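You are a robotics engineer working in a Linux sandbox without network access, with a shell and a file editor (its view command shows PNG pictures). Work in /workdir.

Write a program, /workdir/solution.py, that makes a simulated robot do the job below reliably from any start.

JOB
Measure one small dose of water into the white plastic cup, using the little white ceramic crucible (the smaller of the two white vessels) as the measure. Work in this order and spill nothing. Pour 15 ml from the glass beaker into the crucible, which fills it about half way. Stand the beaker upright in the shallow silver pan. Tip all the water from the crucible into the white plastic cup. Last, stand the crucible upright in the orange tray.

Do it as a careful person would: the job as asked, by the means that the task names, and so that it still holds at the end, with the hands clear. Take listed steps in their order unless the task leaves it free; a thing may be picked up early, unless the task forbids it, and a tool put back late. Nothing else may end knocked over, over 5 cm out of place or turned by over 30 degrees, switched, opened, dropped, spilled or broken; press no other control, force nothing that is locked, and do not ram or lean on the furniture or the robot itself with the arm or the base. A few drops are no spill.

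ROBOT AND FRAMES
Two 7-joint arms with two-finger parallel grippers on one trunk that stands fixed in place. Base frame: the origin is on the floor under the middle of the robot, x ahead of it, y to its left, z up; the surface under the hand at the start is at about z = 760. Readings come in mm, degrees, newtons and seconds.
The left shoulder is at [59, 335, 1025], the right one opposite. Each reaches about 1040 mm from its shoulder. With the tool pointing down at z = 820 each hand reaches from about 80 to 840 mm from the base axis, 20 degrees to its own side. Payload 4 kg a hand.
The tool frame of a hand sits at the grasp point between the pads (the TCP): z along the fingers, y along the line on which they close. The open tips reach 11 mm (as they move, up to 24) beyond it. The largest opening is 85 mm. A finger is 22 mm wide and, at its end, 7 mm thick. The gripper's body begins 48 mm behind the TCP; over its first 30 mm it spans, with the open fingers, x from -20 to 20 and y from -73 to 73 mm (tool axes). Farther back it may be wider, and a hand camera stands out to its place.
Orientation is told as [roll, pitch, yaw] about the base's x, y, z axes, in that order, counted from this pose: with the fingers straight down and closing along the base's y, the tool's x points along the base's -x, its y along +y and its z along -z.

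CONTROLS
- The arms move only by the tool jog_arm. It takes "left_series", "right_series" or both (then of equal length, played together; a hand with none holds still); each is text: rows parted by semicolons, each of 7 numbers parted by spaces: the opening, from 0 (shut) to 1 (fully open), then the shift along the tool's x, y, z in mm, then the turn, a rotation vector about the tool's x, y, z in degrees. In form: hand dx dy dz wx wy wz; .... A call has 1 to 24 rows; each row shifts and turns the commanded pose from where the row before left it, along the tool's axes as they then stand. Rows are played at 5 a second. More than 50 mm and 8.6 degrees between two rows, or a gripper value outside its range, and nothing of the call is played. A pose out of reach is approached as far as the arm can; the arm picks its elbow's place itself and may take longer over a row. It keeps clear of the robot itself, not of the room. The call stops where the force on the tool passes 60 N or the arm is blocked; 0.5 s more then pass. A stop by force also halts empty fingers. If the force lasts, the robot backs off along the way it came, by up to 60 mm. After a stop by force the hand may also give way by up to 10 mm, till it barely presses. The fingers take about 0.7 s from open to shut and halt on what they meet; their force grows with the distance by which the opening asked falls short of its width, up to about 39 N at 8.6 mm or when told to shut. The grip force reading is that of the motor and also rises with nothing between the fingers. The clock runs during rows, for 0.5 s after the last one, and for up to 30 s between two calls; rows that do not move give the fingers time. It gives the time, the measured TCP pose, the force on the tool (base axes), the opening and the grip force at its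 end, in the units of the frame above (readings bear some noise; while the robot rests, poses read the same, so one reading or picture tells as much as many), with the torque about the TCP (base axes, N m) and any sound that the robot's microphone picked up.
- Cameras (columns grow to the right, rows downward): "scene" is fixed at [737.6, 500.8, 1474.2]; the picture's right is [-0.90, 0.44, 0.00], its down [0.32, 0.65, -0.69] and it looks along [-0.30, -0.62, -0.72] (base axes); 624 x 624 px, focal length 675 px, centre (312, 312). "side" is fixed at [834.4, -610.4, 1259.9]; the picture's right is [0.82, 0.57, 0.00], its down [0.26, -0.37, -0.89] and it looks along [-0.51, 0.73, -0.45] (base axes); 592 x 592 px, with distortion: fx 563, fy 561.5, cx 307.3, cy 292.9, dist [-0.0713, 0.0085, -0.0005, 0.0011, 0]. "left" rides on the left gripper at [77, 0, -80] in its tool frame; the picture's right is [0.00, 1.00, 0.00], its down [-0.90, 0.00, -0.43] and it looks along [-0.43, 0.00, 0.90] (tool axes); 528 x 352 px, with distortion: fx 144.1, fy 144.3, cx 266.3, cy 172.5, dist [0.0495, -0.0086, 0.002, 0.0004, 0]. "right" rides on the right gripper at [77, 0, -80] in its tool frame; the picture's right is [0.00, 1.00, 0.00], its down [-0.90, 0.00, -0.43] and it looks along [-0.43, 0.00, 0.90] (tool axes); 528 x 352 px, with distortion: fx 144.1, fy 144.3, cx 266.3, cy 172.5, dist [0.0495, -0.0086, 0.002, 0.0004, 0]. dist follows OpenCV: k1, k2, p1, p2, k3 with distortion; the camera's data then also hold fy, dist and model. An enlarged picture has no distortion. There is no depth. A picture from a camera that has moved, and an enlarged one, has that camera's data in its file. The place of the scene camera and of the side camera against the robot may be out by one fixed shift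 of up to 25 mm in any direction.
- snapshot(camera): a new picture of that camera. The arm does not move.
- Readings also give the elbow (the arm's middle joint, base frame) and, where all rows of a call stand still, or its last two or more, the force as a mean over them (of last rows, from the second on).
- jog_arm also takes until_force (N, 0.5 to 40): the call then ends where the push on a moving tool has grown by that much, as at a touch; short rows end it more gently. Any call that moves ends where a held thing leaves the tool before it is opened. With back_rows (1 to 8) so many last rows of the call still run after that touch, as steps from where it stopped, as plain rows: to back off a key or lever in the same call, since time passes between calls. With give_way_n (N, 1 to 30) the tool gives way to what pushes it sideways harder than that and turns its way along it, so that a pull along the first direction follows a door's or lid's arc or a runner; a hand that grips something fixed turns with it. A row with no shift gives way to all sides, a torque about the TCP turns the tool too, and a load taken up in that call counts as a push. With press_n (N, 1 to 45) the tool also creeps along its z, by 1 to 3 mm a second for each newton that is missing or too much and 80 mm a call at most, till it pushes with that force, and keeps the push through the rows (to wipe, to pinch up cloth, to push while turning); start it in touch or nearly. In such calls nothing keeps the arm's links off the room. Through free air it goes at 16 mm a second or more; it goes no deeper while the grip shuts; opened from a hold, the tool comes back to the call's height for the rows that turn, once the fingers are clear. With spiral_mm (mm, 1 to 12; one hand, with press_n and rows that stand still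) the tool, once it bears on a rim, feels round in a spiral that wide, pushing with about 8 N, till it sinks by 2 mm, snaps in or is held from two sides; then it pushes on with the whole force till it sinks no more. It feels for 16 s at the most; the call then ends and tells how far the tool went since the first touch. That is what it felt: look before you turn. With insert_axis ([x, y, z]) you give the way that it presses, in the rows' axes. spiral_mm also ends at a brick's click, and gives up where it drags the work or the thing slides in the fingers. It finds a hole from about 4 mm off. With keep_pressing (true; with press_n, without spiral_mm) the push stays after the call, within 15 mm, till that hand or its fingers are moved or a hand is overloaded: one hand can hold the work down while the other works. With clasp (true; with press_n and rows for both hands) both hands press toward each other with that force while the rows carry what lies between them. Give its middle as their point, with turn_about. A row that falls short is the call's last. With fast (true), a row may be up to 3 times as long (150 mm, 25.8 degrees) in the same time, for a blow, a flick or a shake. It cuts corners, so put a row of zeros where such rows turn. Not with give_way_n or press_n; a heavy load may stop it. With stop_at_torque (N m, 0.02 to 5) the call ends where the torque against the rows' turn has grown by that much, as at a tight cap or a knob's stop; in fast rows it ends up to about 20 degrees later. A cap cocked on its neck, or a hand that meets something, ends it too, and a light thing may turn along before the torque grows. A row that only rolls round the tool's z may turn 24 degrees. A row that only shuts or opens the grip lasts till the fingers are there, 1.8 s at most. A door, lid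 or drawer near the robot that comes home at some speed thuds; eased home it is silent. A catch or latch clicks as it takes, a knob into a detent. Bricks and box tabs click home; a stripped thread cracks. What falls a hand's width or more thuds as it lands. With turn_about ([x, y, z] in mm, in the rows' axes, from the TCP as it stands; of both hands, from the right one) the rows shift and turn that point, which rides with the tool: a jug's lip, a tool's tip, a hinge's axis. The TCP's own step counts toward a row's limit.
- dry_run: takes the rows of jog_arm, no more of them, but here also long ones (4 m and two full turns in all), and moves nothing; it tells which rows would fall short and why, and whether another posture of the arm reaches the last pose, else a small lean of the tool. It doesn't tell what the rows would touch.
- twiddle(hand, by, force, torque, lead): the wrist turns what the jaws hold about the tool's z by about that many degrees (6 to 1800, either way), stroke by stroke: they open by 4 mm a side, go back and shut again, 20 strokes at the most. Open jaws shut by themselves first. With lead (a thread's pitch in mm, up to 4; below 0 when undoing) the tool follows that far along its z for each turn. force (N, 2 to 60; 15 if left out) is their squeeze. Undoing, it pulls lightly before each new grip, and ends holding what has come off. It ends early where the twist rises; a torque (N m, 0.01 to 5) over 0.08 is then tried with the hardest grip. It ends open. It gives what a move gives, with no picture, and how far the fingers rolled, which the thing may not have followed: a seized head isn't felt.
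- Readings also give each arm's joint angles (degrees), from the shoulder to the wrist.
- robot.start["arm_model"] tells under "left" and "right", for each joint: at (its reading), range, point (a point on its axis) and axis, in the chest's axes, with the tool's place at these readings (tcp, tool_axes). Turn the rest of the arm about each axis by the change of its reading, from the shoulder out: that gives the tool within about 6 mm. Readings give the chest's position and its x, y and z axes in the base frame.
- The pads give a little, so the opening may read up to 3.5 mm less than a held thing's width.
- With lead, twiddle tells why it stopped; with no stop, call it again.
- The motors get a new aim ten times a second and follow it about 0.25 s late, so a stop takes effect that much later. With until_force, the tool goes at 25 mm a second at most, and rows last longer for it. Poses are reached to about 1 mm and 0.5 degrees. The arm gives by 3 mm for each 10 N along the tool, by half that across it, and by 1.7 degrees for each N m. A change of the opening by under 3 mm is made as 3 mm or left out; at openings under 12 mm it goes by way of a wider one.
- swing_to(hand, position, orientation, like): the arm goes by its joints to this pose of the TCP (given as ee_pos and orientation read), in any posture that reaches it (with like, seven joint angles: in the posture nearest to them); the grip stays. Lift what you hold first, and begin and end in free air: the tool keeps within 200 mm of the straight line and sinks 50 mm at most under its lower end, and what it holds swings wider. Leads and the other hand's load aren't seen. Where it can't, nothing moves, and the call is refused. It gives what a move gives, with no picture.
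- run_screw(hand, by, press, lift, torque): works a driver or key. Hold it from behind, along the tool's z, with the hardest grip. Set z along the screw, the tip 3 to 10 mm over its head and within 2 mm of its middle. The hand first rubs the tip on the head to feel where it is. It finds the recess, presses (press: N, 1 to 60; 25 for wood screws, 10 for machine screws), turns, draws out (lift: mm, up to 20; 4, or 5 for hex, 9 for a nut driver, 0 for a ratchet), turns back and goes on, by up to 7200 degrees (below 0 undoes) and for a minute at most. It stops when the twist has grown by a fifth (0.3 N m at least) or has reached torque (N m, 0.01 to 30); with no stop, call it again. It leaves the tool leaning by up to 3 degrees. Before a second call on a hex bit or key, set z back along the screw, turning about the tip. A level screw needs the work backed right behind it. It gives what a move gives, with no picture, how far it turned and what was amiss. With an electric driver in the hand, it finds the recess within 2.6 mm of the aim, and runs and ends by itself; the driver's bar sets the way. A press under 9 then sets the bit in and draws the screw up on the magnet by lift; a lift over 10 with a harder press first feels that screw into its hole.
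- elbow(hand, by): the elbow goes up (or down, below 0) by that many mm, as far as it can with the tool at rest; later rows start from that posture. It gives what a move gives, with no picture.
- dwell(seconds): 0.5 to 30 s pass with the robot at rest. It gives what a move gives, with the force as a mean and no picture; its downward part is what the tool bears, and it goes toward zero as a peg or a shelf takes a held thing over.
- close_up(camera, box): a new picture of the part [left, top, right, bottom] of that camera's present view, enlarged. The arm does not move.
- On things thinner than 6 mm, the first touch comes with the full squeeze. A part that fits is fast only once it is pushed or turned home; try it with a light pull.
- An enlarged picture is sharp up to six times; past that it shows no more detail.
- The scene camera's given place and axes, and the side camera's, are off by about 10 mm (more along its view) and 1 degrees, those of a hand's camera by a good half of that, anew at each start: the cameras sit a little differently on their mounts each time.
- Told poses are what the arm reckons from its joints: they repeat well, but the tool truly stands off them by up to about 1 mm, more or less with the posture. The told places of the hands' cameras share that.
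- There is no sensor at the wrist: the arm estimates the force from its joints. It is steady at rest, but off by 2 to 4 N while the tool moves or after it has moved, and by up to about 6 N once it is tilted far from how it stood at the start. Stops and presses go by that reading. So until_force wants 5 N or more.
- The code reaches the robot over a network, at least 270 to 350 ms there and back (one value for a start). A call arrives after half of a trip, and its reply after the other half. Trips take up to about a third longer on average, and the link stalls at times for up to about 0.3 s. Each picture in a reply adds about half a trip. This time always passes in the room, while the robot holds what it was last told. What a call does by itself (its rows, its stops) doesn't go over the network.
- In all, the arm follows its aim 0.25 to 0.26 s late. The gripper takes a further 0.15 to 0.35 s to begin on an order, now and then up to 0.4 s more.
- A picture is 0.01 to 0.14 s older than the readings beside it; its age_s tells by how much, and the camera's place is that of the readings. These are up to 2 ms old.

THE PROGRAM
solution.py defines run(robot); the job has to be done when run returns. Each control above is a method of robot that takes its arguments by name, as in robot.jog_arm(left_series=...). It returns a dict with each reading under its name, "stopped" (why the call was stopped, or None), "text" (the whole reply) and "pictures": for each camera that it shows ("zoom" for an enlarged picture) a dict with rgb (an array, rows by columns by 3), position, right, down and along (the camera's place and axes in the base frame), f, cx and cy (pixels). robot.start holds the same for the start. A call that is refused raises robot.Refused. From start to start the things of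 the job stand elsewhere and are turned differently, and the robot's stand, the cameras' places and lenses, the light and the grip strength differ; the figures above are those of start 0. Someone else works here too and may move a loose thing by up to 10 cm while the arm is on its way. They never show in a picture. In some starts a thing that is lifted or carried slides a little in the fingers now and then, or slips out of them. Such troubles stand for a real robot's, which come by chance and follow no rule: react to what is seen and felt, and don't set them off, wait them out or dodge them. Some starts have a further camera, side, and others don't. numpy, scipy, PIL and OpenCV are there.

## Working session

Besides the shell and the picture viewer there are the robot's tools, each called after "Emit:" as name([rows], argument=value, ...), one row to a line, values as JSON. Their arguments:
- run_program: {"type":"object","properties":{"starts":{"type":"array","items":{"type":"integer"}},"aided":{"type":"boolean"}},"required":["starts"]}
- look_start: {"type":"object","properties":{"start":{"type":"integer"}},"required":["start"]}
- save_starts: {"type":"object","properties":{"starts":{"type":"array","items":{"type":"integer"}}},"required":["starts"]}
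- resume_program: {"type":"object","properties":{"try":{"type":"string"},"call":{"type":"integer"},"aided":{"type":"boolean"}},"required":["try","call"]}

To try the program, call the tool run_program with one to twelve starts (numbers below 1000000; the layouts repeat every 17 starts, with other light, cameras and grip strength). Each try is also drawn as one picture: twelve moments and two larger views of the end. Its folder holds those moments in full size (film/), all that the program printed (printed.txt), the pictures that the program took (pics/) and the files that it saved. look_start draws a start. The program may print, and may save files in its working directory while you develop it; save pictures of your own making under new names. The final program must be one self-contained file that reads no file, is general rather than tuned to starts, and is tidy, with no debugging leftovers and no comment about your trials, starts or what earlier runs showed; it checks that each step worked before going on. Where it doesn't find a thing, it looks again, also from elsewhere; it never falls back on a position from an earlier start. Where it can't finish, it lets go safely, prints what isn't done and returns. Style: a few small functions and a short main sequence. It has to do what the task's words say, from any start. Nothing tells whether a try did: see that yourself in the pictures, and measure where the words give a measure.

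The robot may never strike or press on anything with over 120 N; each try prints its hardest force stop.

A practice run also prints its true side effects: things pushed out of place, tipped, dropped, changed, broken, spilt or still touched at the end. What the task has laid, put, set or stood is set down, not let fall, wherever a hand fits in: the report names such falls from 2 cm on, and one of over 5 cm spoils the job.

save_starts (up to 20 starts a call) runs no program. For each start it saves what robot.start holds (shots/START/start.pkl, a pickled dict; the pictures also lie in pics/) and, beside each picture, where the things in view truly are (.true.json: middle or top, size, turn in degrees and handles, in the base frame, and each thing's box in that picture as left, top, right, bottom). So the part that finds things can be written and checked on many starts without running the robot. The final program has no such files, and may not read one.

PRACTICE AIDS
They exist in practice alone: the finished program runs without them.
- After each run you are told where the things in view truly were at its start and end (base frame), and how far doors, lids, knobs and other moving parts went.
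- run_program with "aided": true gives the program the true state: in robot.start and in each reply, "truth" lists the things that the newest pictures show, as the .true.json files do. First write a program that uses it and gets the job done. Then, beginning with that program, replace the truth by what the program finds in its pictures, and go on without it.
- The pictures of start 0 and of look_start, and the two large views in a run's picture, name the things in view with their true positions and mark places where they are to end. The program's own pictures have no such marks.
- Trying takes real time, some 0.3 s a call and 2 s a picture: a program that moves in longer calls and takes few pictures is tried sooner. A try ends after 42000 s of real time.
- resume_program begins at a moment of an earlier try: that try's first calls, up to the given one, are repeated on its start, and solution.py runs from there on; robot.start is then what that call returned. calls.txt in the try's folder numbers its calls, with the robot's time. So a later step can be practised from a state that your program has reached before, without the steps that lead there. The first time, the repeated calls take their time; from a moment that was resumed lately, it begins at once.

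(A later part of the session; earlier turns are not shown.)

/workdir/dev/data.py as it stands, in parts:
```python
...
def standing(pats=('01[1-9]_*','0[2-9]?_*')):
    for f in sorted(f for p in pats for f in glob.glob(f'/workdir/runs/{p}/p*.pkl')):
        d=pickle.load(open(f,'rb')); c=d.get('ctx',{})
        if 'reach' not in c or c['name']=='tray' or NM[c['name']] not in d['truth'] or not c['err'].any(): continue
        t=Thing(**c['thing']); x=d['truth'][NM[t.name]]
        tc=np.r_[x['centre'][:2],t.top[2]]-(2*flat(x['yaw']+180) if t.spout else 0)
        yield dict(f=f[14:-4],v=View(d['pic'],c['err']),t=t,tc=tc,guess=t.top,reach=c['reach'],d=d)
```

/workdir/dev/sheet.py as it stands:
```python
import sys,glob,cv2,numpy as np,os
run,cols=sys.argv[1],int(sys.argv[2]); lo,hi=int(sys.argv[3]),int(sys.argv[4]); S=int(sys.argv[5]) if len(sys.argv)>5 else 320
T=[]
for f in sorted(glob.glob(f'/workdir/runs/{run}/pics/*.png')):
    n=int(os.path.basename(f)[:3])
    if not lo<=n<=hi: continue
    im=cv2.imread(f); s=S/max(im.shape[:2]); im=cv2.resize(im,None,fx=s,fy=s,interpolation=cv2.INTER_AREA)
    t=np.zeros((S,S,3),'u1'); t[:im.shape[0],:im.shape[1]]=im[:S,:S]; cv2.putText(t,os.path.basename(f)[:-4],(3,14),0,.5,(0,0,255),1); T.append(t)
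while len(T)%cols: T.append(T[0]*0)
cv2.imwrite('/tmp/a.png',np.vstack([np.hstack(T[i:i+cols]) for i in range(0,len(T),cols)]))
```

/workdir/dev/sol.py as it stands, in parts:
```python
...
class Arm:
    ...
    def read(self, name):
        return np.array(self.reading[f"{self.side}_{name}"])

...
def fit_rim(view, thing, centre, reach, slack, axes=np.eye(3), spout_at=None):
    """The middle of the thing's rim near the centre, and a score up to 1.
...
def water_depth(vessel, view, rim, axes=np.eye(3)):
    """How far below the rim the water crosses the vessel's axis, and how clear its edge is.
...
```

View /tmp/a.png

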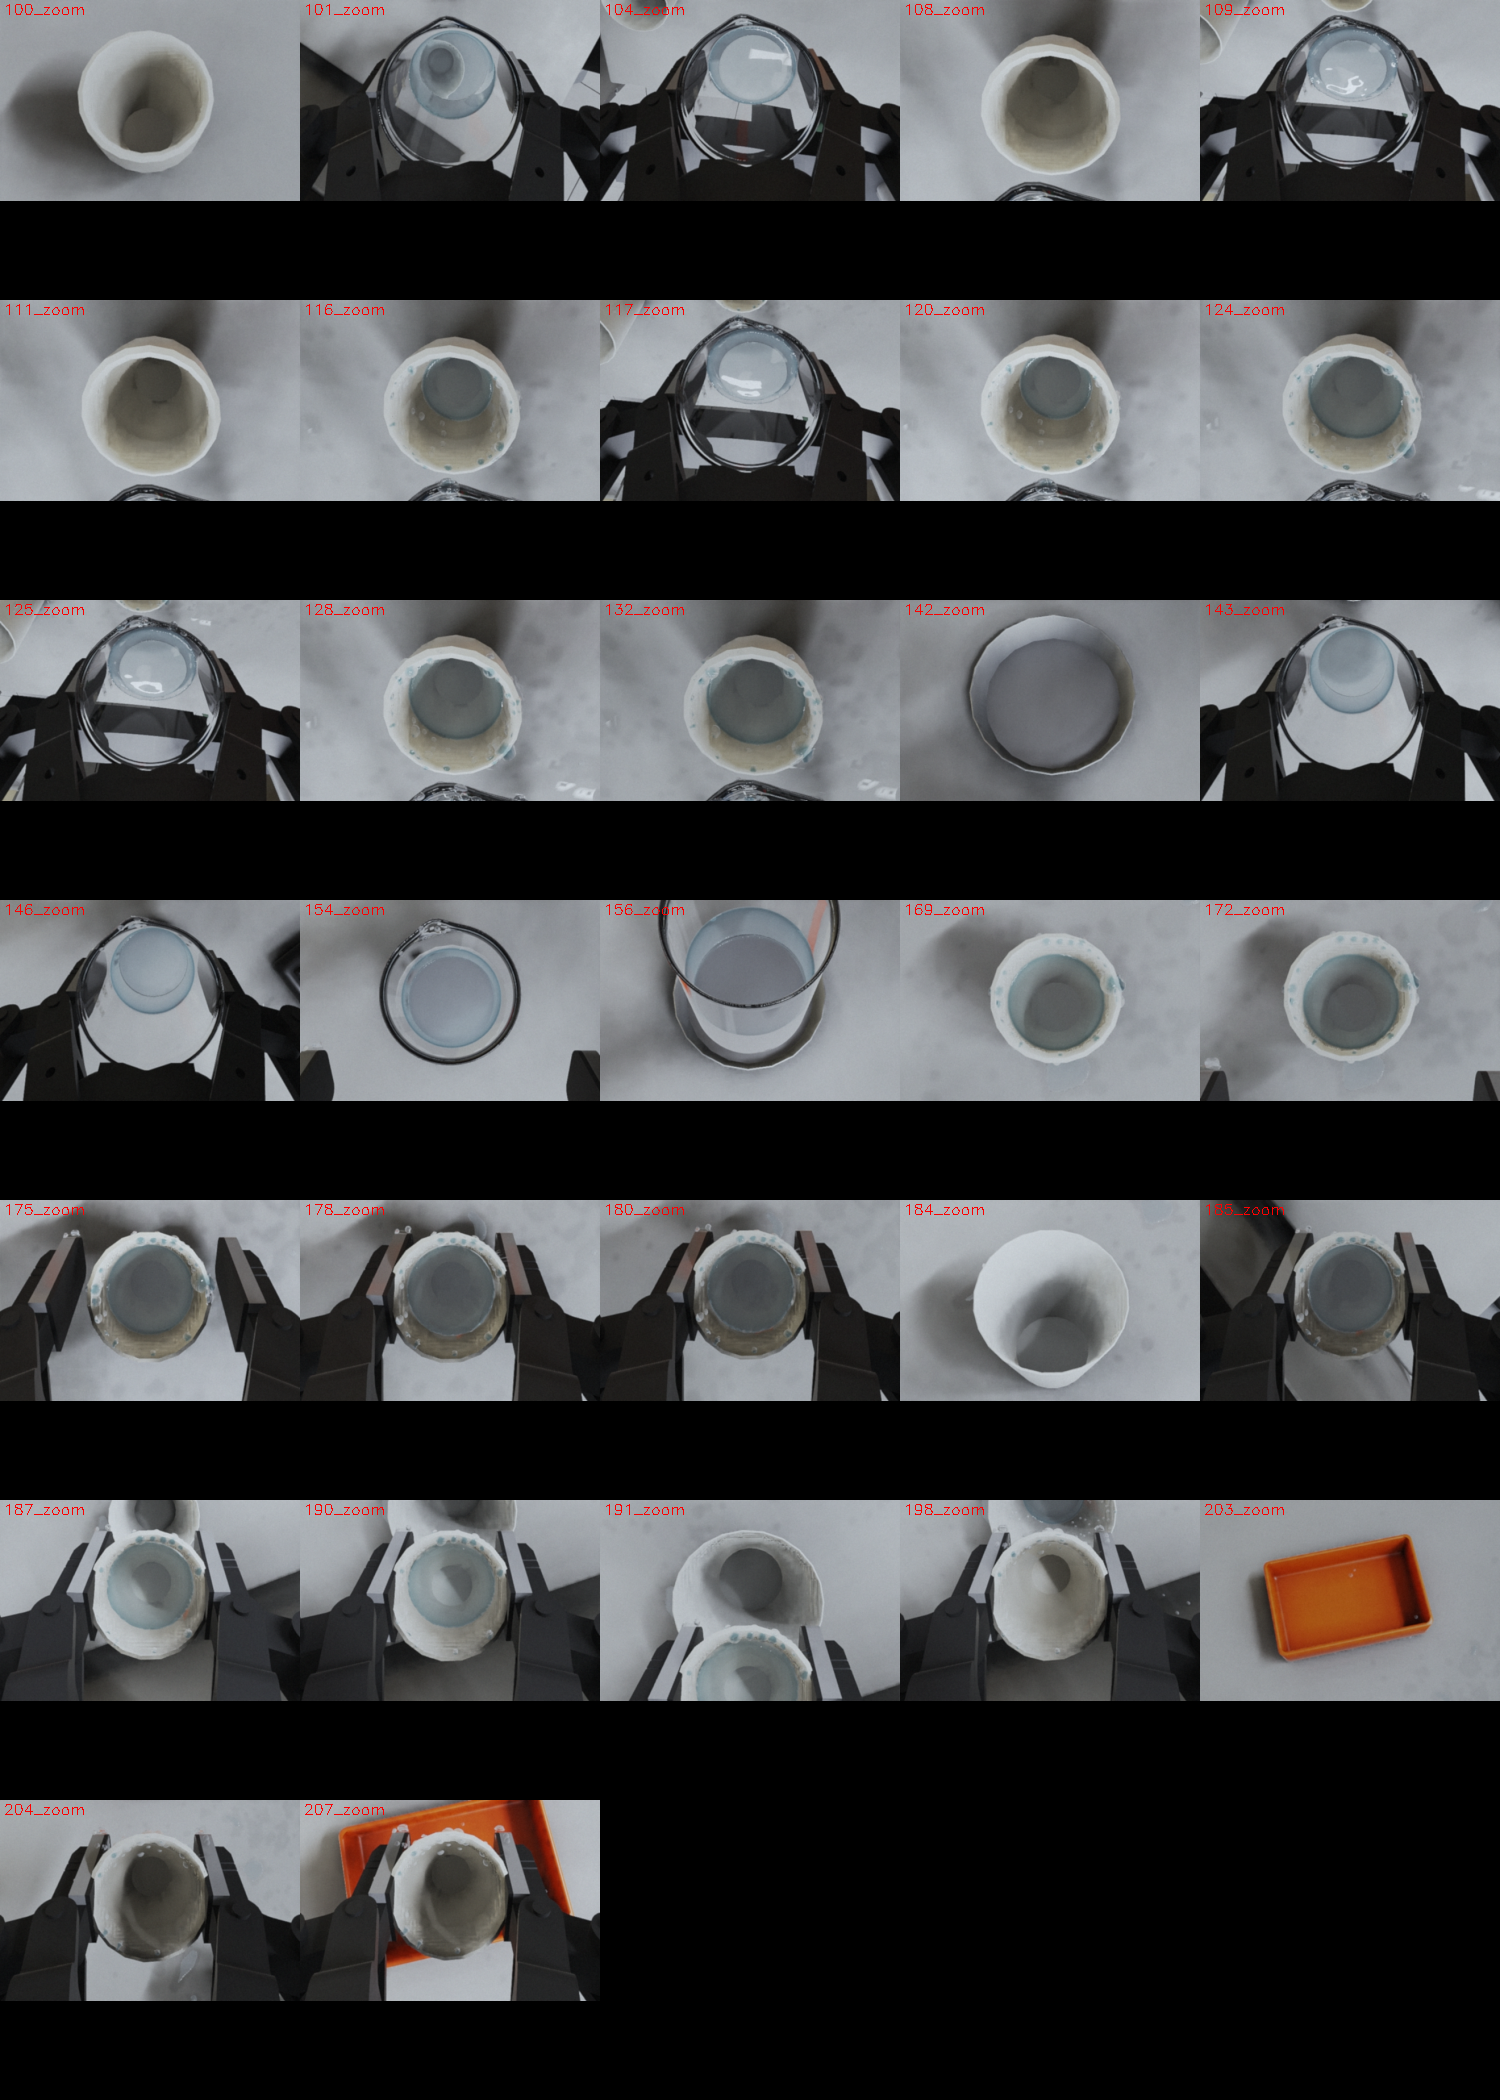

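```bash
cd /workdir; cat > dev/loss.py <<'E'
import glob,re,sys,numpy as np
for f in sorted(g for p in sys.argv[1:] for g in glob.glob(f'/workdir/runs/{p}/ev.txt')):
    L=open(f).read().splitlines(); before=[];after=[];tw=[];c=[];nb=0;sl=[]
    for l in L:
        if 'BURST' in l: nb+=1; tw.append(t); sl.append(s)
        m=re.search(r'grip beaker.*slide \[(.*?)\] tw (-?\d+)',l)
        if m: t=int(m[2]); s=m[1]
        m=re.search(r'lvl ([\d.]+)',l)
        if m: (after if nb else before).append(float(m[1]))
        m=re.search(r'measure_out CONTENT ([\d.]+)',l)
        if m: c.append(float(m[1]))
    if before and after: print(f[14:-7],'tw',tw,'c',c[1:],before[-3:],after,'loss %.1f'%((np.median(after)-np.median(before))*3.42-c[-1]))
E
python3 dev/loss.py '019*' '02*'
```

```text
019_start102 tw [0] c [16.3] [45.6, 45.6, 45.6] [50.7, 50.7] loss 1.1
019_start105 tw [3, 3] c [12.7, 14.5] [45.4, 45.4, 45.2] [50.7, 50.5] loss 3.3
019_start107 tw [0] c [16.8] [45.6, 45.6, 45.2] [50.7, 50.5] loss 0.3
019_start109 tw [0, 0] c [9.8, 14.3] [45.2, 45.2, 45.0] [52.4, 52.6] loss 10.7
019_start110 tw [0] c [17.0] [45.6, 45.4, 45.6] [50.9, 50.7] loss 0.8
019_start111 tw [0] c [17.9] [45.2, 45.4, 45.2] [51.3, 50.9] loss 1.9
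019_start114 tw [0] c [15.7] [45.4, 45.4, 45.8] [50.4, 50.7] loss 1.9
019_start115 tw [6, 6] c [11.6, 14.4] [45.4, 45.6, 45.4] [50.4, 50.4] loss 2.7
019_start27 tw [0] c [15.5] [45.6, 45.6, 45.8] [50.0, 50.2] loss -0.1
020_start103 tw [0, 0] c [0.0, 0.0] [45.2, 45.0, 44.8] [49.0, 48.8, 50.4, 49.0, 49.2] loss 13.7
020_start116 tw [0, 0] c [12.0, 14.0] [44.7, 44.5, 43.7] [49.4, 49.0] loss 1.7
020_start117 tw [0, 0] c [12.4, 14.6] [45.0, 45.2, 46.6] [50.2, 50.0] loss 2.5
020_start120 tw [0] c [14.0] [45.6, 45.6, 45.4] [50.2, 50.2] loss 2.1
020_start121 tw [3, 3, 12, 12] c [13.2, 13.2, 13.5, 15.1] [45.4, 45.4, 45.6] [54.5, 54.9] loss 16.7
020_start122 tw [0, 0] c [13.6, 15.0] [46.0, 46.2, 46.0] [50.5, 50.5] loss 0.4
020_start123 tw [9, 9] c [6.4, 14.7] [44.8, 45.0, 45.6] [56.2, 56.4] loss 23.9
020_start124 tw [0, 0] c [12.6, 15.8] [45.4, 45.6, 45.4] [50.4, 50.0] loss 0.6
020_start125 tw [-6, -6] c [3.0, 14.5] [45.6, 45.6, 45.6] [52.6, 52.6] loss 9.4
020_start6 tw [0, 0] c [12.8, 14.5] [45.4, 45.4, 45.4] [50.0, 49.6] loss 0.5
021_start10 tw [-6, -6, -6] c [0.0, 4.2, 15.8] [44.5, 44.3, 44.7] [55.3, 55.1] loss 20.8
021_start126 tw [0, 0] c [13.5, 15.0] [45.6, 45.6, 45.8] [50.2, 50.0] loss 0.4
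021_start127 tw [0] c [15.1] [46.0, 46.0, 45.6] [51.5, 51.7] loss 4.1
021_start128 tw [3, 3, 3] c [8.0, 13.7, 15.5] [45.6, 45.4, 45.4] [52.6, 52.3] loss 8.6
021_start129 tw [0, 0] c [12.6, 15.1] [45.4, 45.4, 45.4] [50.5, 50.4] loss 2.2
021_start130 tw [0] c [15.5] [46.4, 46.4, 46.6] [51.3, 51.3] loss 1.3
021_start131 tw [0, 0] c [11.3, 15.5] [45.0, 45.0, 45.0] [50.0, 50.0] loss 1.6
021_start132 tw [0] c [14.2] [45.6, 45.4, 45.6] [50.2, 50.2] loss 1.5
021_start133 tw [0] c [13.8] [45.4, 45.4, 45.4] [49.6, 49.8] loss 0.9
021_start134 tw [0, 0] c [12.4, 15.3] [45.0, 45.0, 45.2] [50.2, 50.2] loss 2.5
021_start21 tw [-3, -3, -6] c [6.2, 12.4, 15.1] [48.3, 48.5, 48.5] [54.0, 54.2] loss 14.7
```

```bash
cd /workdir/dev; cat > loss2.py <<'E'
from data import *
import sys,re
R=defaultdict(lambda:[[],[]])
for e in standing(tuple(sys.argv[1:])):
    if e['t'].name!='beaker' or 'surve' in e['f']: continue
    tag=e['f'].split('/')[1]
    if '_find' in tag: continue
    r,sc=fit_rim(e['v'],e['t'],e['guess'],e['reach'],7)
    if sc<.25: continue
    d,c=water_depth(e['t'],e['v'],r)
    R[e['f'].split('/')[0]]['stand' in tag].append(round(d,1))
for k,(a,b) in R.items():
    ev=open(f'/workdir/runs/{k}/ev.txt').read(); c=re.findall(r'measure_out CONTENT ([\d.]+)',ev); tw=re.findall(r'measure_out grip beaker.* tw (-?\d+)',ev)
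    if a and b and c: print(k,a[-3:],b,c[1:],'tw',tw[2:],'loss %.1f'%((b[-1]-np.median(a))*3.42-float(c[-1])))
E
python3 loss2.py '019*' '02*'
```

```text
019_start102 [np.float64(44.7), np.float64(44.7), np.float64(45.4)] [np.float64(49.8)] ['16.3'] tw ['0'] loss 1.1
019_start105 [np.float64(44.8), np.float64(44.8), np.float64(45.6)] [np.float64(50.2)] ['12.7', '14.5'] tw ['3', '3'] loss 4.0
019_start107 [np.float64(45.0), np.float64(45.0), np.float64(45.4)] [np.float64(50.4)] ['16.8'] tw ['0'] loss 1.7
019_start109 [np.float64(44.7), np.float64(44.7), np.float64(45.0)] [np.float64(49.4)] ['9.8', '14.3'] tw ['0', '0'] loss 1.8
019_start110 [np.float64(45.0), np.float64(45.0), np.float64(45.6)] [np.float64(50.5)] ['17.0'] tw ['0'] loss 1.8
019_start111 [np.float64(45.4), np.float64(45.6), np.float64(44.8)] [np.float64(50.7)] ['17.9'] tw ['0'] loss 0.2
019_start114 [np.float64(44.7), np.float64(44.5), np.float64(45.2)] [np.float64(49.6)] ['15.7'] tw ['0'] loss 1.1
019_start115 [np.float64(44.7), np.float64(44.3), np.float64(44.8)] [np.float64(48.8)] ['11.6', '14.4'] tw ['6', '6'] loss -0.4
019_start27 [np.float64(42.9), np.float64(43.1), np.float64(45.6)] [np.float64(44.1)] ['15.5'] tw ['0'] loss -12.1
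020_start103 [np.float64(45.6), np.float64(45.8), np.float64(46.0)] [np.float64(50.2)] ['0.0', '0.0'] tw ['0', '0', '0', '0'] loss 15.0
020_start116 [np.float64(44.7), np.float64(44.7), np.float64(43.9)] [np.float64(48.3)] ['12.0', '14.0'] tw ['0', '0'] loss -1.7
020_start117 [np.float64(45.2), np.float64(45.2), np.float64(45.0)] [np.float64(49.2)] ['12.4', '14.6'] tw ['0', '0'] loss -0.9
020_start120 [np.float64(48.8), np.float64(44.7), np.float64(45.6)] [np.float64(49.2)] ['14.0'] tw ['0'] loss -1.7
020_start121 [np.float64(45.0), np.float64(44.8), np.float64(45.4)] [np.float64(49.6)] ['13.2', '13.2', '13.5', '15.1'] tw ['3', '3', '12', '12'] loss 0.6
020_start122 [np.float64(44.8), np.float64(45.0), np.float64(45.8)] [np.float64(50.2)] ['13.6', '15.0'] tw ['0', '0'] loss 2.8
020_start123 [np.float64(45.4), np.float64(45.4), np.float64(44.8)] [np.float64(50.5)] ['6.4', '14.7'] tw ['9', '9'] loss 2.7
020_start124 [np.float64(44.7), np.float64(44.7), np.float64(45.2)] [np.float64(49.8)] ['12.6', '15.8'] tw ['0', '0'] loss 1.6
020_start125 [np.float64(45.0), np.float64(44.8), np.float64(45.8)] [np.float64(49.6)] ['3.0', '14.5'] tw ['-6', '-6'] loss 1.2
020_start6 [np.float64(44.7), np.float64(44.3), np.float64(45.2)] [np.float64(49.6)] ['12.8', '14.5'] tw ['0', '0'] loss 2.3
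021_start10 [np.float64(44.3), np.float64(44.5), np.float64(44.3)] [np.float64(49.6)] ['0.0', '4.2', '15.8'] tw ['-6', '-6', '-6'] loss 2.3
021_start126 [np.float64(45.0), np.float64(45.0), np.float64(45.6)] [np.float64(49.8)] ['13.5', '15.0'] tw ['0', '0'] loss 1.4
021_start127 [np.float64(45.0), np.float64(45.0), np.float64(45.8)] [np.float64(49.2)] ['15.1'] tw ['0'] loss -0.7
021_start128 [np.float64(49.0), np.float64(44.5), np.float64(45.4)] [np.float64(50.2)] ['8.0', '13.7', '15.5'] tw ['3', '3', '3'] loss 0.9
021_start129 [np.float64(45.2), np.float64(45.0), np.float64(45.4)] [np.float64(50.2)] ['12.6', '15.1'] tw ['0', '0'] loss 2.0
021_start130 [np.float64(43.9), np.float64(44.1), np.float64(46.6)] [np.float64(48.8)] ['15.5'] tw ['0'] loss 0.6
021_start131 [np.float64(44.8), np.float64(44.8), np.float64(45.0)] [np.float64(50.0)] ['11.3', '15.5'] tw ['0', '0'] loss 2.3
021_start132 [np.float64(44.8), np.float64(44.8), np.float64(45.4)] [np.float64(48.5)] ['14.2'] tw ['0'] loss -1.5
021_start133 [np.float64(44.7), np.float64(44.7), np.float64(45.6)] [np.float64(49.6)] ['13.8'] tw ['0'] loss 3.0
021_start134 [np.float64(44.7), np.float64(45.0), np.float64(44.8)] [np.float64(49.6)] ['12.4', '15.3'] tw ['0', '0'] loss 1.1
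021_start21 [np.float64(47.5), np.float64(47.7), np.float64(48.3)] [np.float64(52.4)] ['6.2', '12.4', '15.1'] tw ['-3', '-3', '-3', '-6'] loss 10.9
```

```bash
cd /workdir; for r in $(ls runs | head -60); do echo $r $(ls runs/$r | grep -E '^p[0-9]+_' | sed -E 's/^p[0-9]+_//; s/.pkl//' | sort | uniq -c | awk '{printf "%s:%s ",$2,$1}' | cut -c1-200); done | head -40; cat dev/pourx2.py | head -70
```

```text
002_start0
003_start0
004_start0
005_start0
006_start0
007_start17
007_start34
007_start51
007_start68
009_start10 at_left_crucible:1 at_right_beaker:1 carried_left_crucible:1 carried_right_beaker:1 lifted_left_crucible:1 lifted_right_beaker:1 near_left_crucible:1 near_right_beaker:1 over_left_crucible:1 over_righ
009_start2 at_left_crucible:2 at_right_beaker:1 carried_left_crucible:2 carried_right_beaker:1 lifted_left_crucible:2 lifted_right_beaker:1 near_left_crucible:2 near_right_beaker:1 over_left_crucible:2 over_righ
010_start1 at_left_crucible:1 at_right_beaker:1 carried_left_crucible:1 carried_right_beaker:1 lifted_left_crucible:1 lifted_right_beaker:1 near_left_crucible:1 near_right_beaker:1 over_left_crucible:1 over_righ
010_start11 again_right_beaker:1 at_left_crucible:2 at_right_beaker:2 carried_left_crucible:2 carried_right_beaker:1 lifted_left_crucible:2 lifted_right_beaker:1 near_left_crucible:2 near_right_beaker:2 over_left
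010_start15 at_left_crucible:1 carried_left_crucible:1 lifted_left_crucible:1 near_left_crucible:1 over_left_crucible:1 placed_left_crucible:1 raised_left_crucible:1 scene:1 shut_left_crucible:1 tour0_left:1 tour
010_start16 at_left_crucible:2 at_right_beaker:1 carried_left_crucible:2 carried_right_beaker:1 lifted_left_crucible:2 lifted_right_beaker:1 near_left_crucible:2 near_right_beaker:1 over_left_crucible:2 over_righ
010_start4 at_left_crucible:1 at_right_beaker:1 carried_left_crucible:1 carried_right_beaker:1 lifted_left_crucible:1 lifted_right_beaker:1 near_left_crucible:1 near_right_beaker:1 over_left_crucible:1 over_righ
010_start6 again_left_crucible:1 at_left_crucible:2 at_right_beaker:1 carried_left_crucible:1 carried_right_beaker:1 lifted_left_crucible:1 lifted_right_beaker:1 near_left_crucible:2 near_right_beaker:1 over_lef
011_start10 measu_left_beaker:3 measu_left_crucible:4 stand-find_left_beaker:1 stand-find_left_pan:1 stand_left_beaker:2 stand_left_pan:1 surve_left_:3 surve_left_beaker:1 surve_left_crucible:3 surve_left_cup:3 s
011_start11 measu_left_beaker:5 measu_left_crucible:8 stand-find_left_beaker:1 stand-find_left_pan:1 stand_left_beaker:2 stand_left_pan:1 surve_left_:3 surve_left_beaker:3 surve_left_crucible:3 surve_left_cup:3 s
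011_start2 surve-find_right_:5 surve-find_right_crucible:2 surve-find_scene_:5 surve-find_side_:5 surve_left_:3 surve_left_crucible:1 surve_left_cup:3 surve_left_pan:2 surve_left_tray:3 surve_right_:3 surve_righ
011_start33 surve-find_left_:5 surve-find_left_tray:1 surve-find_scene_:5 surve-find_side_:5 surve_left_:3 surve_left_beaker:1 surve_left_crucible:2 surve_left_cup:3 surve_left_pan:2 surve_left_tray:2 surve_right
011_start4 measu_left_beaker:4 measu_left_crucible:6 stand-find_left_beaker:1 stand-find_left_pan:1 stand_left_beaker:2 stand_left_pan:1 surve_left_:3 surve_left_beaker:2 surve_left_crucible:3 surve_left_cup:3 s
011_start6 measu_left_beaker:4 measu_left_crucible:6 stand-find_left_beaker:1 stand-find_left_pan:1 stand_left_beaker:2 stand_left_pan:1 surve_left_:3 surve_left_beaker:3 surve_left_crucible:2 surve_left_cup:3 s
012_start11 find_left_:9 find_left_crucible:18 find_scene_:9 find_side_:9 measu_left_beaker:3 measu_left_crucible:4 surve_left_:3 surve_left_beaker:3 surve_left_crucible:3 surve_left_cup:3 surve_left_pan:2 surve_
012_start2 find_left_tray:1 measu_right_beaker:4 measu_right_crucible:6 stand-find_left_crucible:2 stand-find_left_tray:1 stand-find_right_beaker:1 stand-find_right_pan:1 stand_left_crucible:4 stand_left_tray:2
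012_start21 measu_left_beaker:5 measu_left_crucible:8 stand-find_left_beaker:1 stand-find_left_crucible:1 stand-find_left_pan:1 stand-find_left_tray:1 stand_left_beaker:2 stand_left_crucible:2 stand_left_pan:1 st
012_start23 measu_left_beaker:3 measu_left_crucible:4 stand-find_left_beaker:1 stand-find_left_crucible:1 stand-find_left_pan:1 stand-find_left_tray:1 stand_left_beaker:2 stand_left_crucible:2 stand_left_pan:1 st
012_start27 find_left_:9 find_left_crucible:16 find_scene_:9 find_side_:9 measu_left_beaker:3 measu_left_crucible:4 surve_left_:3 surve_left_beaker:1 surve_left_crucible:3 surve_left_cup:3 surve_left_pan:2 surve_
012_start33 measu_right_beaker:3 measu_right_crucible:4 stand-find_left_crucible:1 stand-find_left_tray:1 stand-find_right_beaker:1 stand-find_right_pan:1 stand_left_crucible:2 stand_left_tray:1 stand_right_beake
013_start21
014_start21
015_start21
016_start21
017_start21
018_start21
019_start102 measu_left_beaker:3 measu_left_crucible:4 stand-find_left_beaker:1 stand-find_left_crucible:1 stand-find_left_pan:1 stand-find_left_tray:1 stand_left_beaker:2 stand_left_crucible:2 stand_left_pan:1 st
019_start103 find_right_:7 find_right_crucible:20 find_scene_:7 measu_right_beaker:17 measu_right_crucible:20 surve_left_:3 surve_left_crucible:3 surve_left_cup:3 surve_left_pan:2 surve_left_tray:3 surve_right_:3
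019_start105 find_left_tray:1 measu_right_beaker:4 measu_right_crucible:6 stand-find_left_crucible:1 stand-find_left_tray:1 stand-find_right_beaker:1 stand-find_right_pan:1 stand_left_crucible:2 stand_left_tray:2
019_start107 find_left_tray:1 measu_right_beaker:3 measu_right_crucible:4 stand-find_left_crucible:1 stand-find_left_tray:1 stand-find_right_beaker:1 stand-find_right_pan:1 stand_left_crucible:2 stand_left_tray:2
019_start109 find_left_tray:1 measu_right_beaker:4 measu_right_crucible:6 stand-find_left_crucible:1 stand-find_left_tray:1 stand-find_right_beaker:1 stand-find_right_pan:1 stand_left_crucible:2 stand_left_tray:2
import sys,pickle,glob,os,fcntl,importlib.util; sys.path.insert(0,'/workdir/dev')
import numpy as np
from sol import *
np.set_printoptions(suppress=True,precision=1,linewidth=200)
def pop():
    with open('/workdir/dev/queue.txt','r+') as f:
        fcntl.flock(f,fcntl.LOCK_EX); L=f.read().splitlines(); f.seek(0); f.truncate(); f.write('\n'.join(L[1:])+'\n')
    return eval('dict(%s)'%L[0]),L[0]
def plane(view,t,rim,ax):
    """water ring fitted on its own: height of its plane over the TCP"""
    d,k=water_depth(view,t,rim,ax); c=rim-d*ax[:,2]
    for _ in range(3):
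        rr=t.bore+np.arange(-2,2.01,.1); pts=c+rr[None,:,None]*AROUND[:,None]; col=view.colours(pts,1.0); b=col[...,2]-col[...,0]; g=np.nan_to_num(b[:,:-6]-b[:,6:])
        w=np.maximum(g,0)**3; r=(w*rr[3:-3]).sum(1)/(w.sum(1)+1e-12); P=c+r[:,None]*AROUND; cl=np.clip(g.max(1),0,.1)*10
        c=least_squares(lambda m:(np.linalg.norm(view.onto(P,m[2])-m,axis=1)-t.bore)*cl,c,loss='cauchy',f_scale=.15).x
    return d,rim[2]-c[2],c[2]
def run(robot):
    P,line=pop(); src='/workdir/runs/'+P['src']; n=P['n']
    def ld(pat,n): return pickle.load(open([f for f in sorted(glob.glob(src+'/p*'+pat+'.pkl')) if int(os.path.basename(f)[1:4])<=n][-1],'rb'))
    db,dc=ld('beaker',n),ld('crucible',n); side=db['kw']['camera']
    beaker,cru=Thing(**db['ctx']['thing']),Thing(**dc['ctx']['thing'])
    class R:
        start=pickle.load(open(src+'/start.pkl','rb')); Refused=robot.Refused
        def __getattr__(s,k): return getattr(robot,k)
    arm=Arm(R(),side,[beaker,cru]); arm.mount_error=db['ctx']['err']; arm.opening=0; arm.grip=grip=Grip(beaker,*db['ctx']['grip'])
    arm.reading=robot.dwell(seconds=.5); arm.heading=0; heading=arm.heading=arm.pose[3]
    def pose(t):
        return tilted(grip,cru,heading,t)+np.r_[flat(heading)*(P.get('fwd',-3)+3)+flat(heading+90)*P.get('lat',0)+UP*P.get('up',0),0,0]
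    arm.go(pose(tilts(beaker)[1]),mm=5); out=[]; vol=0
    for i,(beyond,hold) in enumerate(P['b']):
        w,peak=tilts(beaker)[1],beaker.brim+beyond
        series=[*np.arange(peak,w,-P.get('rate',3))[::-1],*[peak]*hold,*np.arange(peak,w,-P.get('back',4)),w]
        if P.get('pic'):
            k=len(np.arange(peak,w,-P.get('rate',3))); arm.play([pose(t) for t in series[:k]])
            for j in range(P['pic']):
                v=arm.close_up(cru.top,35); cv2.imwrite('mid%d.png'%j,v.picture['rgb'][...,::-1])
            series=series[k+hold:]
        arm.play([pose(t) for t in series]); robot.dwell(seconds=1)
        s=sight(arm,cru,15); cv2.imwrite('after%d.png'%i,s[0].picture['rgb'][...,::-1]); v=content(cru,*s); beaker.depths=[beaker.depth+(v-vol)/3.42]; vol=v; out+=[v]
    arm.go(pose(tilts(beaker)[0]),at_height(pose(tilts(beaker)[0]),ALOFT),mm=12,degrees=3)
    p=np.r_[cru.xy-75*flat(heading)[:2],ALOFT,heading,grip.lean]; arm.go(p); robot.dwell(seconds=2)
    view,rim,ax=check_grip(arm); a=plane(view,beaker,rim,ax)
    cv2.imwrite('table.png',arm.close_up(np.r_[cru.xy,TABLE],70).picture['rgb'][...,::-1])
    msg='%s %s => vols %s depth %.1f %.2f plane %.2f'%(os.path.basename(os.getcwd()),line,np.array(out),a[0],a[1],a[2]-arm.position[2]); print(msg); open('/workdir/dev/results.txt','a').write(msg+'\n')
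```

```bash
cd /workdir; ls runs/018_start21 runs/017_start21 runs/004_start0 | tr '\n' ' ' | cut -c1-900; python3 - <<'E'
import cv2,numpy as np
fs=['018_start21/mid0','018_start21/mid1','018_start21/mid2','014_start21/table','015_start21/table','017_start21/table']
T=[cv2.resize(cv2.imread(f'/workdir/runs/{f}.png'),(510,340)) for f in fs]
cv2.imwrite('/tmp/a.png',np.vstack([np.hstack(T[:3]),np.hstack(T[3:])]))
E
```

```text
runs/004_start0: calls.txt film film.png lvl0.pkl pics printed.txt solution.py  runs/017_start21: after0.png calls.txt film film.png pics printed.txt solution.py table.png  runs/018_start21: after0.png calls.txt film film.png mid0.png mid1.png mid2.png pics printed.txt solution.py table.png 
```

View /tmp/a.png

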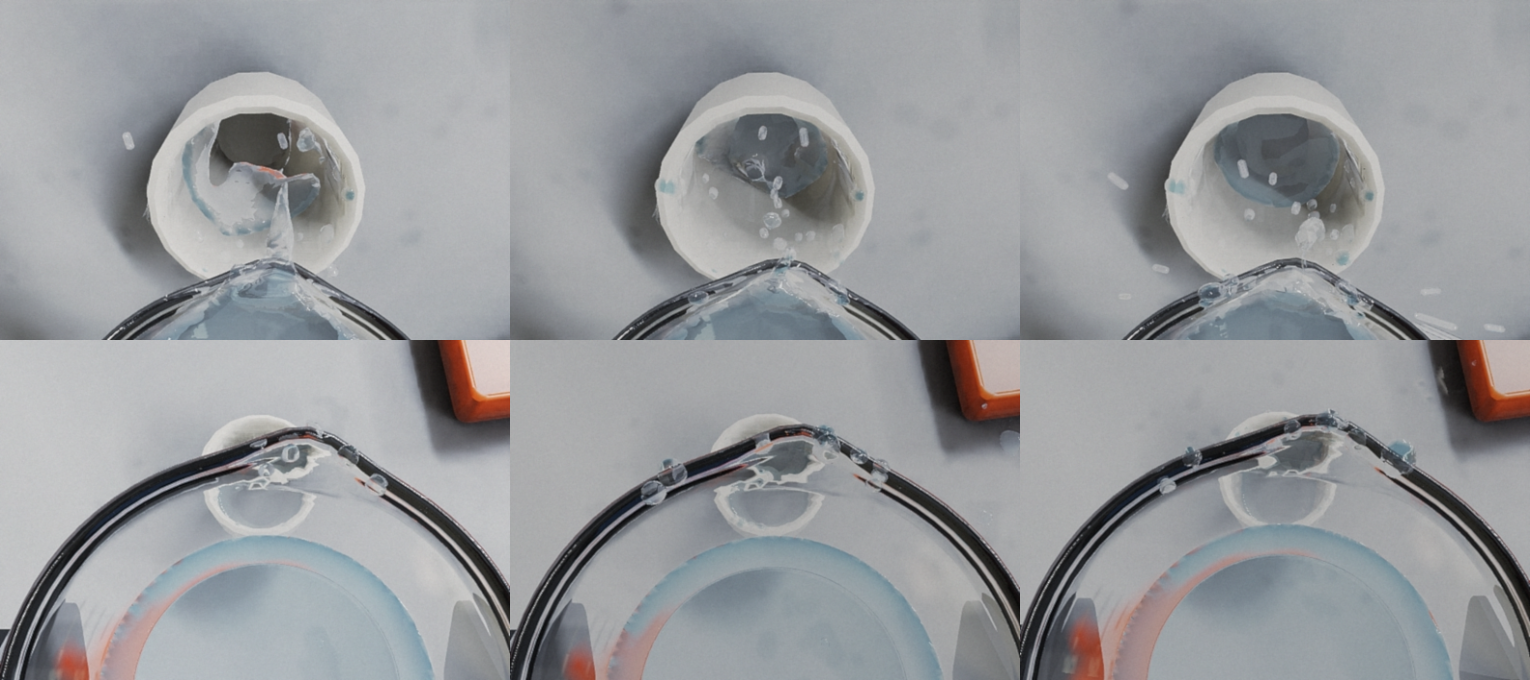

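```bash
cd /workdir; ls runs/022_start146/pics | grep png | tr '\n' ' ' | cut -c600-; sed -i 's/    t=np.zeros((S,S,3),.u1.); t\[:im.shape\[0\],:im.shape\[1\]\]=im\[:S,:S\]/    H=S*2\/\/3; s=min(1,H\/im.shape[0]); im=cv2.resize(im,None,fx=s,fy=s,interpolation=cv2.INTER_AREA)[:H]; t=np.zeros((H,S,3),"u1"); t[:im.shape[0],:im.shape[1]]=im[:S,:S]/' dev/sheet.py; python3 dev/sheet.py 022_start146 6 105 260 255
```

```text
.png 112_zoom.png 115_zoom.png 119_zoom.png 120_zoom.png 122_zoom.png 127_zoom.png 134_zoom.png 135_zoom.png 139_zoom.png 147_zoom.png 149_zoom.png 163_zoom.png 165_zoom.png 168_zoom.png 171_zoom.png 173_zoom.png 181_zoom.png 186_zoom.png 188_zoom.png 191_zoom.png 194_zoom.png 197_zoom.png 201_zoom.png 202_zoom.png 204_zoom.png 208_zoom.png 209_zoom.png 216_zoom.png 220_zoom.png 221_zoom.png 224_zoom.png 232_zoom.png 234_zoom.png 
```

View /tmp/a.png

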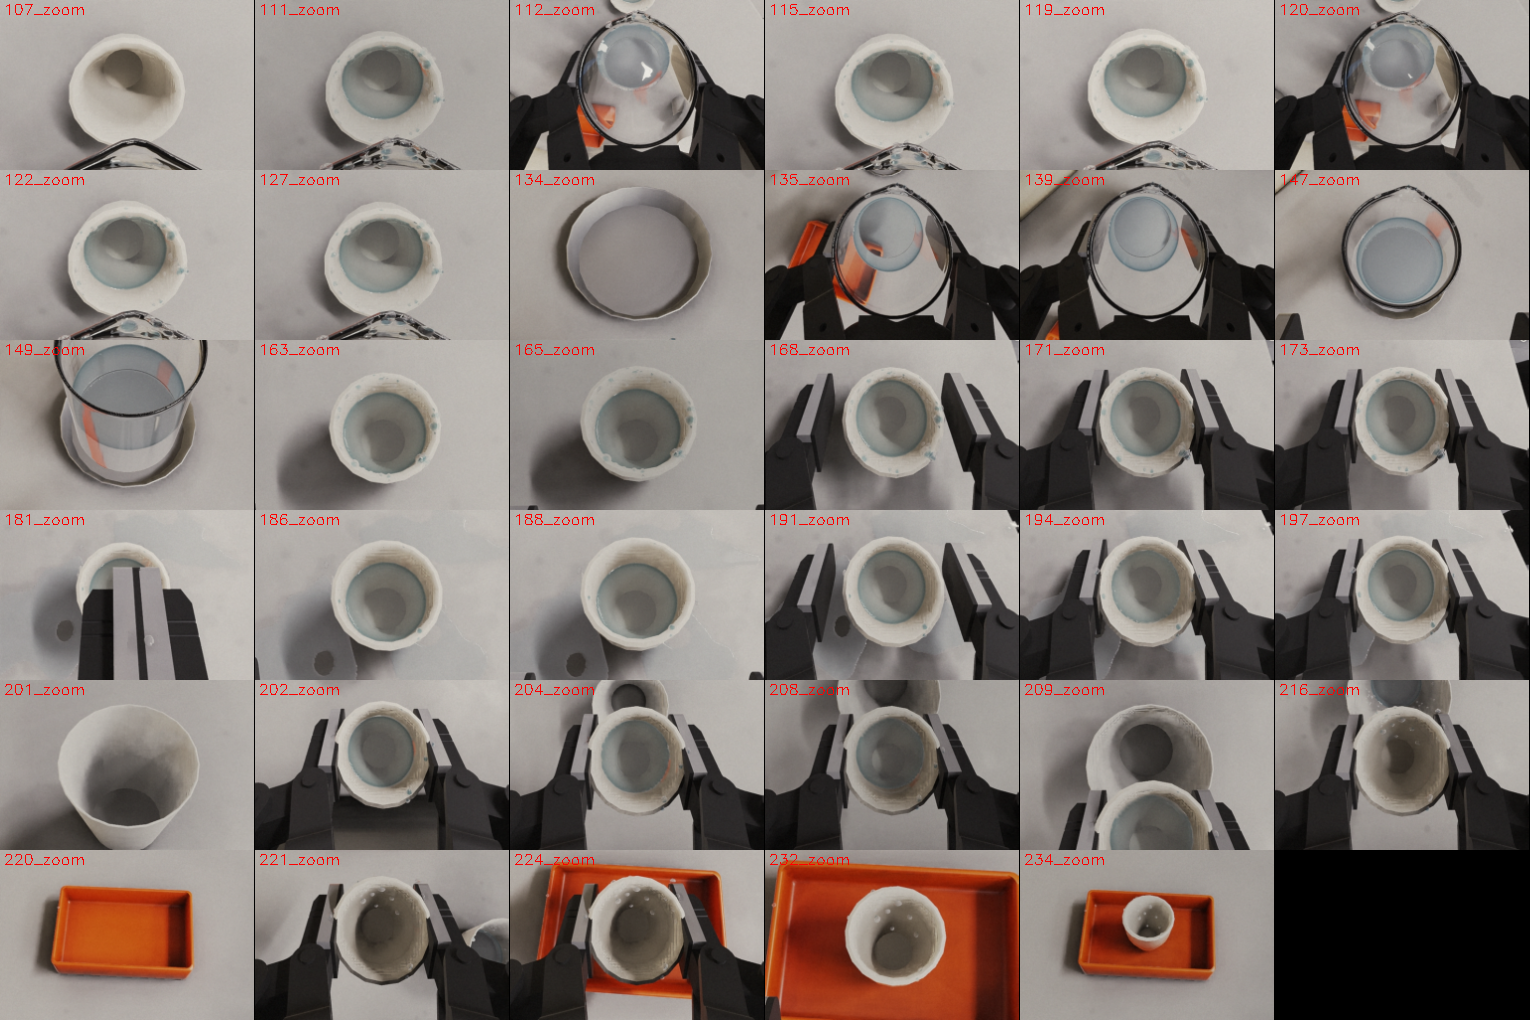

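```bash
cd /workdir; python3 dev/sheet.py 022_start145 6 14 260 255; grep -E "beaker|plan" runs/021_start128/ev.txt | head -20 | cut -c1-160
```

```text
13 30 survey sight l beaker no sc -1.00 [ 490. -250.] err [ 3.  -9.1]  
19 40 survey sight l beaker no sc -1.00 [ 490. -250.] err [ 3.  -9.1]  
24 47 survey sight l beaker no sc -1.00 [ 492. -248.] err [ 5.  -7.1]  
36 69 survey sight r beaker OK sc 0.48 [ 488.7 -227.5] err [ 1.7 13.4] dz -11.2 head -171/-176 depth None
42 78 survey sight r beaker no sc 0.15 [ 488.7 -227.5] err [ 1.7 13.4]  
49 86 survey sight r beaker OK sc 0.47 [ 477.4 -243.1] err [-9.6 -2.3] dz -3.4 head -177/-176 depth None
56 104  plan left cost 101.65 lee -177 lean 0 (0 h-45) (-70 h-177) (20 h-237) (-20 h-72)
56 104  plan right cost 1.43 lee 4 lean 30 (0 h45) (0 h183) (-20 h93) (-20 h3)
56 104  plan left cost 101.65 lee -177 lean 0 (0 h-45) (-70 h-177) (20 h-237) (-20 h-72)
56 104  plan right cost 1.43 lee 4 lean 30 (0 h45) (0 h183) (-20 h93) (-20 h3)
58 122  plan right cost 1.31 lee 4 lean 30 (0 h183) (-20 h93) (-20 h3)
62 136 take sight r beaker OK sc 0.61 [ 487.1 -241.2] err [ 0.1 -0.4] dz -3.9 head -177/-176 depth None
64 138 take sight r beaker OK sc 0.61 [ 486.8 -241.4] err [-0.2 -0.5] dz -3.7 head -177/-176 depth None
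67 144 take sight r beaker OK sc 0.47 [ 487.4 -240.9] err [ 0.5 -0.1] dz -1.3 head -177/-176 depth None
70 148 take grip beaker sc 0.55 slide [-1.3  0.  -1.9] tw 0 w 69.9 err [-0.3  0.1 -2. ] tilt 0/-0 lvl 45.6
72 151 take grip beaker sc 0.53 slide [-1.3  0.  -1.7] tw 0 w 69.9 err [-1.  -0.5 -1.8] tilt 1/1 lvl 45.4
72 151  plan right cost 0.58 lee 25 lean 30.2 (-20 h93) (-20 h3)
79 164 measure_out grip beaker sc 0.55 slide [-0.8  0.  -2.1] tw 0 w 69.9 err [-0.8  0.3 -1.8] tilt 0/0 lvl 45.4
81 168 measure_out grip beaker sc 0.46 slide [-0.8  0.  -1.5] tw 0 w 69.9 err [-0.5  0.1 -1.2] tilt 30/30 
86 174 measure_out grip beaker sc 0.46 slide [-0.5  0.  -2. ] tw 3 w 69.9 err [-1.7  0.5 -1.6] tilt 40/41 
```

View /tmp/a.png

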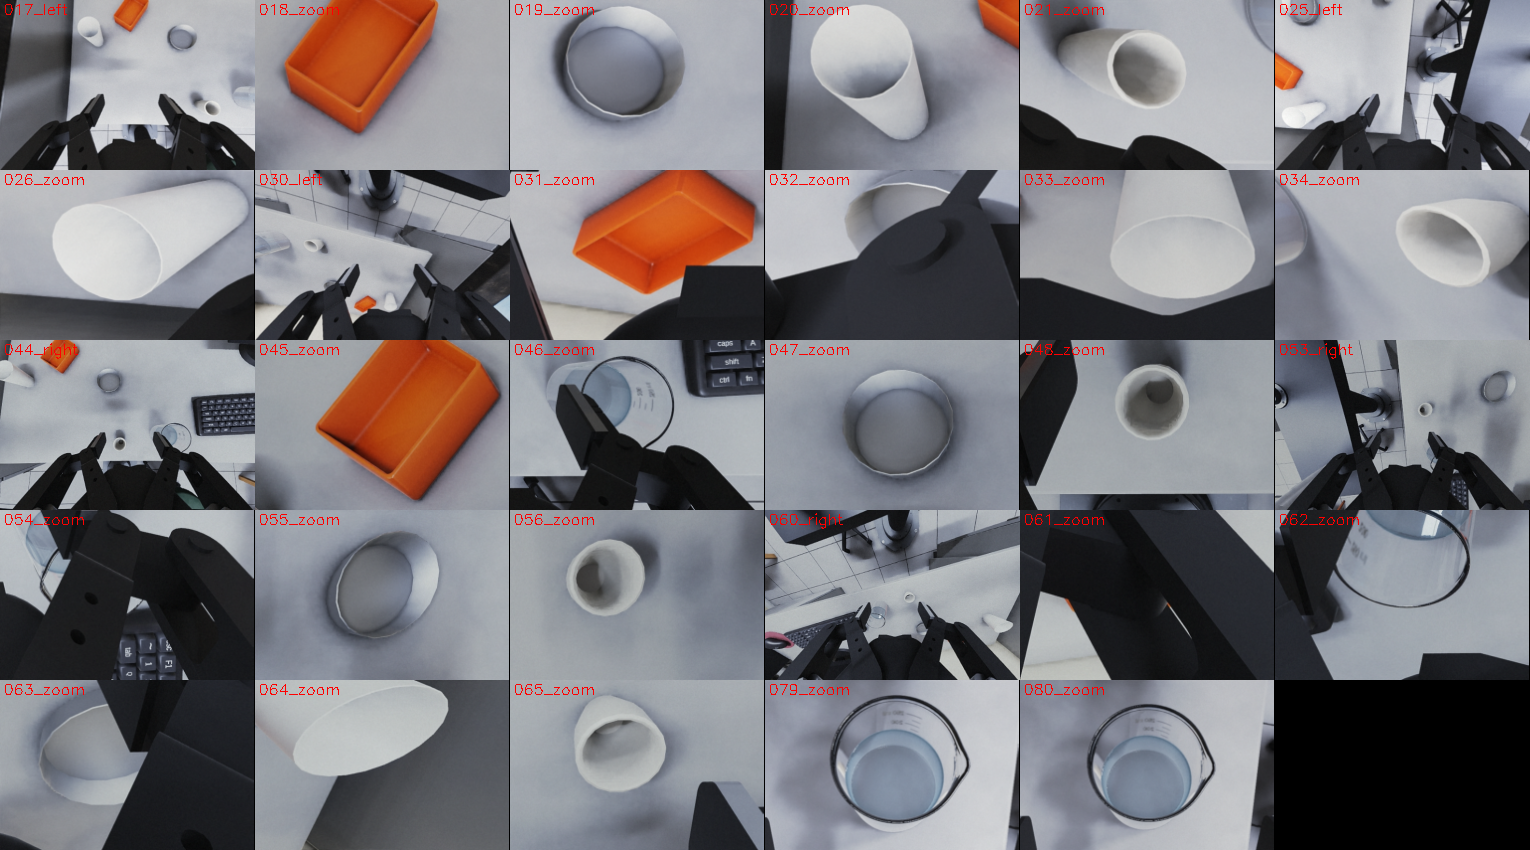

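```bash
cd /workdir; python3 dev/sheet.py 022_start141 7 125 300 218; cp /tmp/a.png /tmp/b.png;  python3 dev/sheet.py 022_start142 7 165 300 218; cp /tmp/a.png /tmp/c.png; python3 dev/sheet.py 022_start144 7 85 300 218
```

```text
(no output)
```

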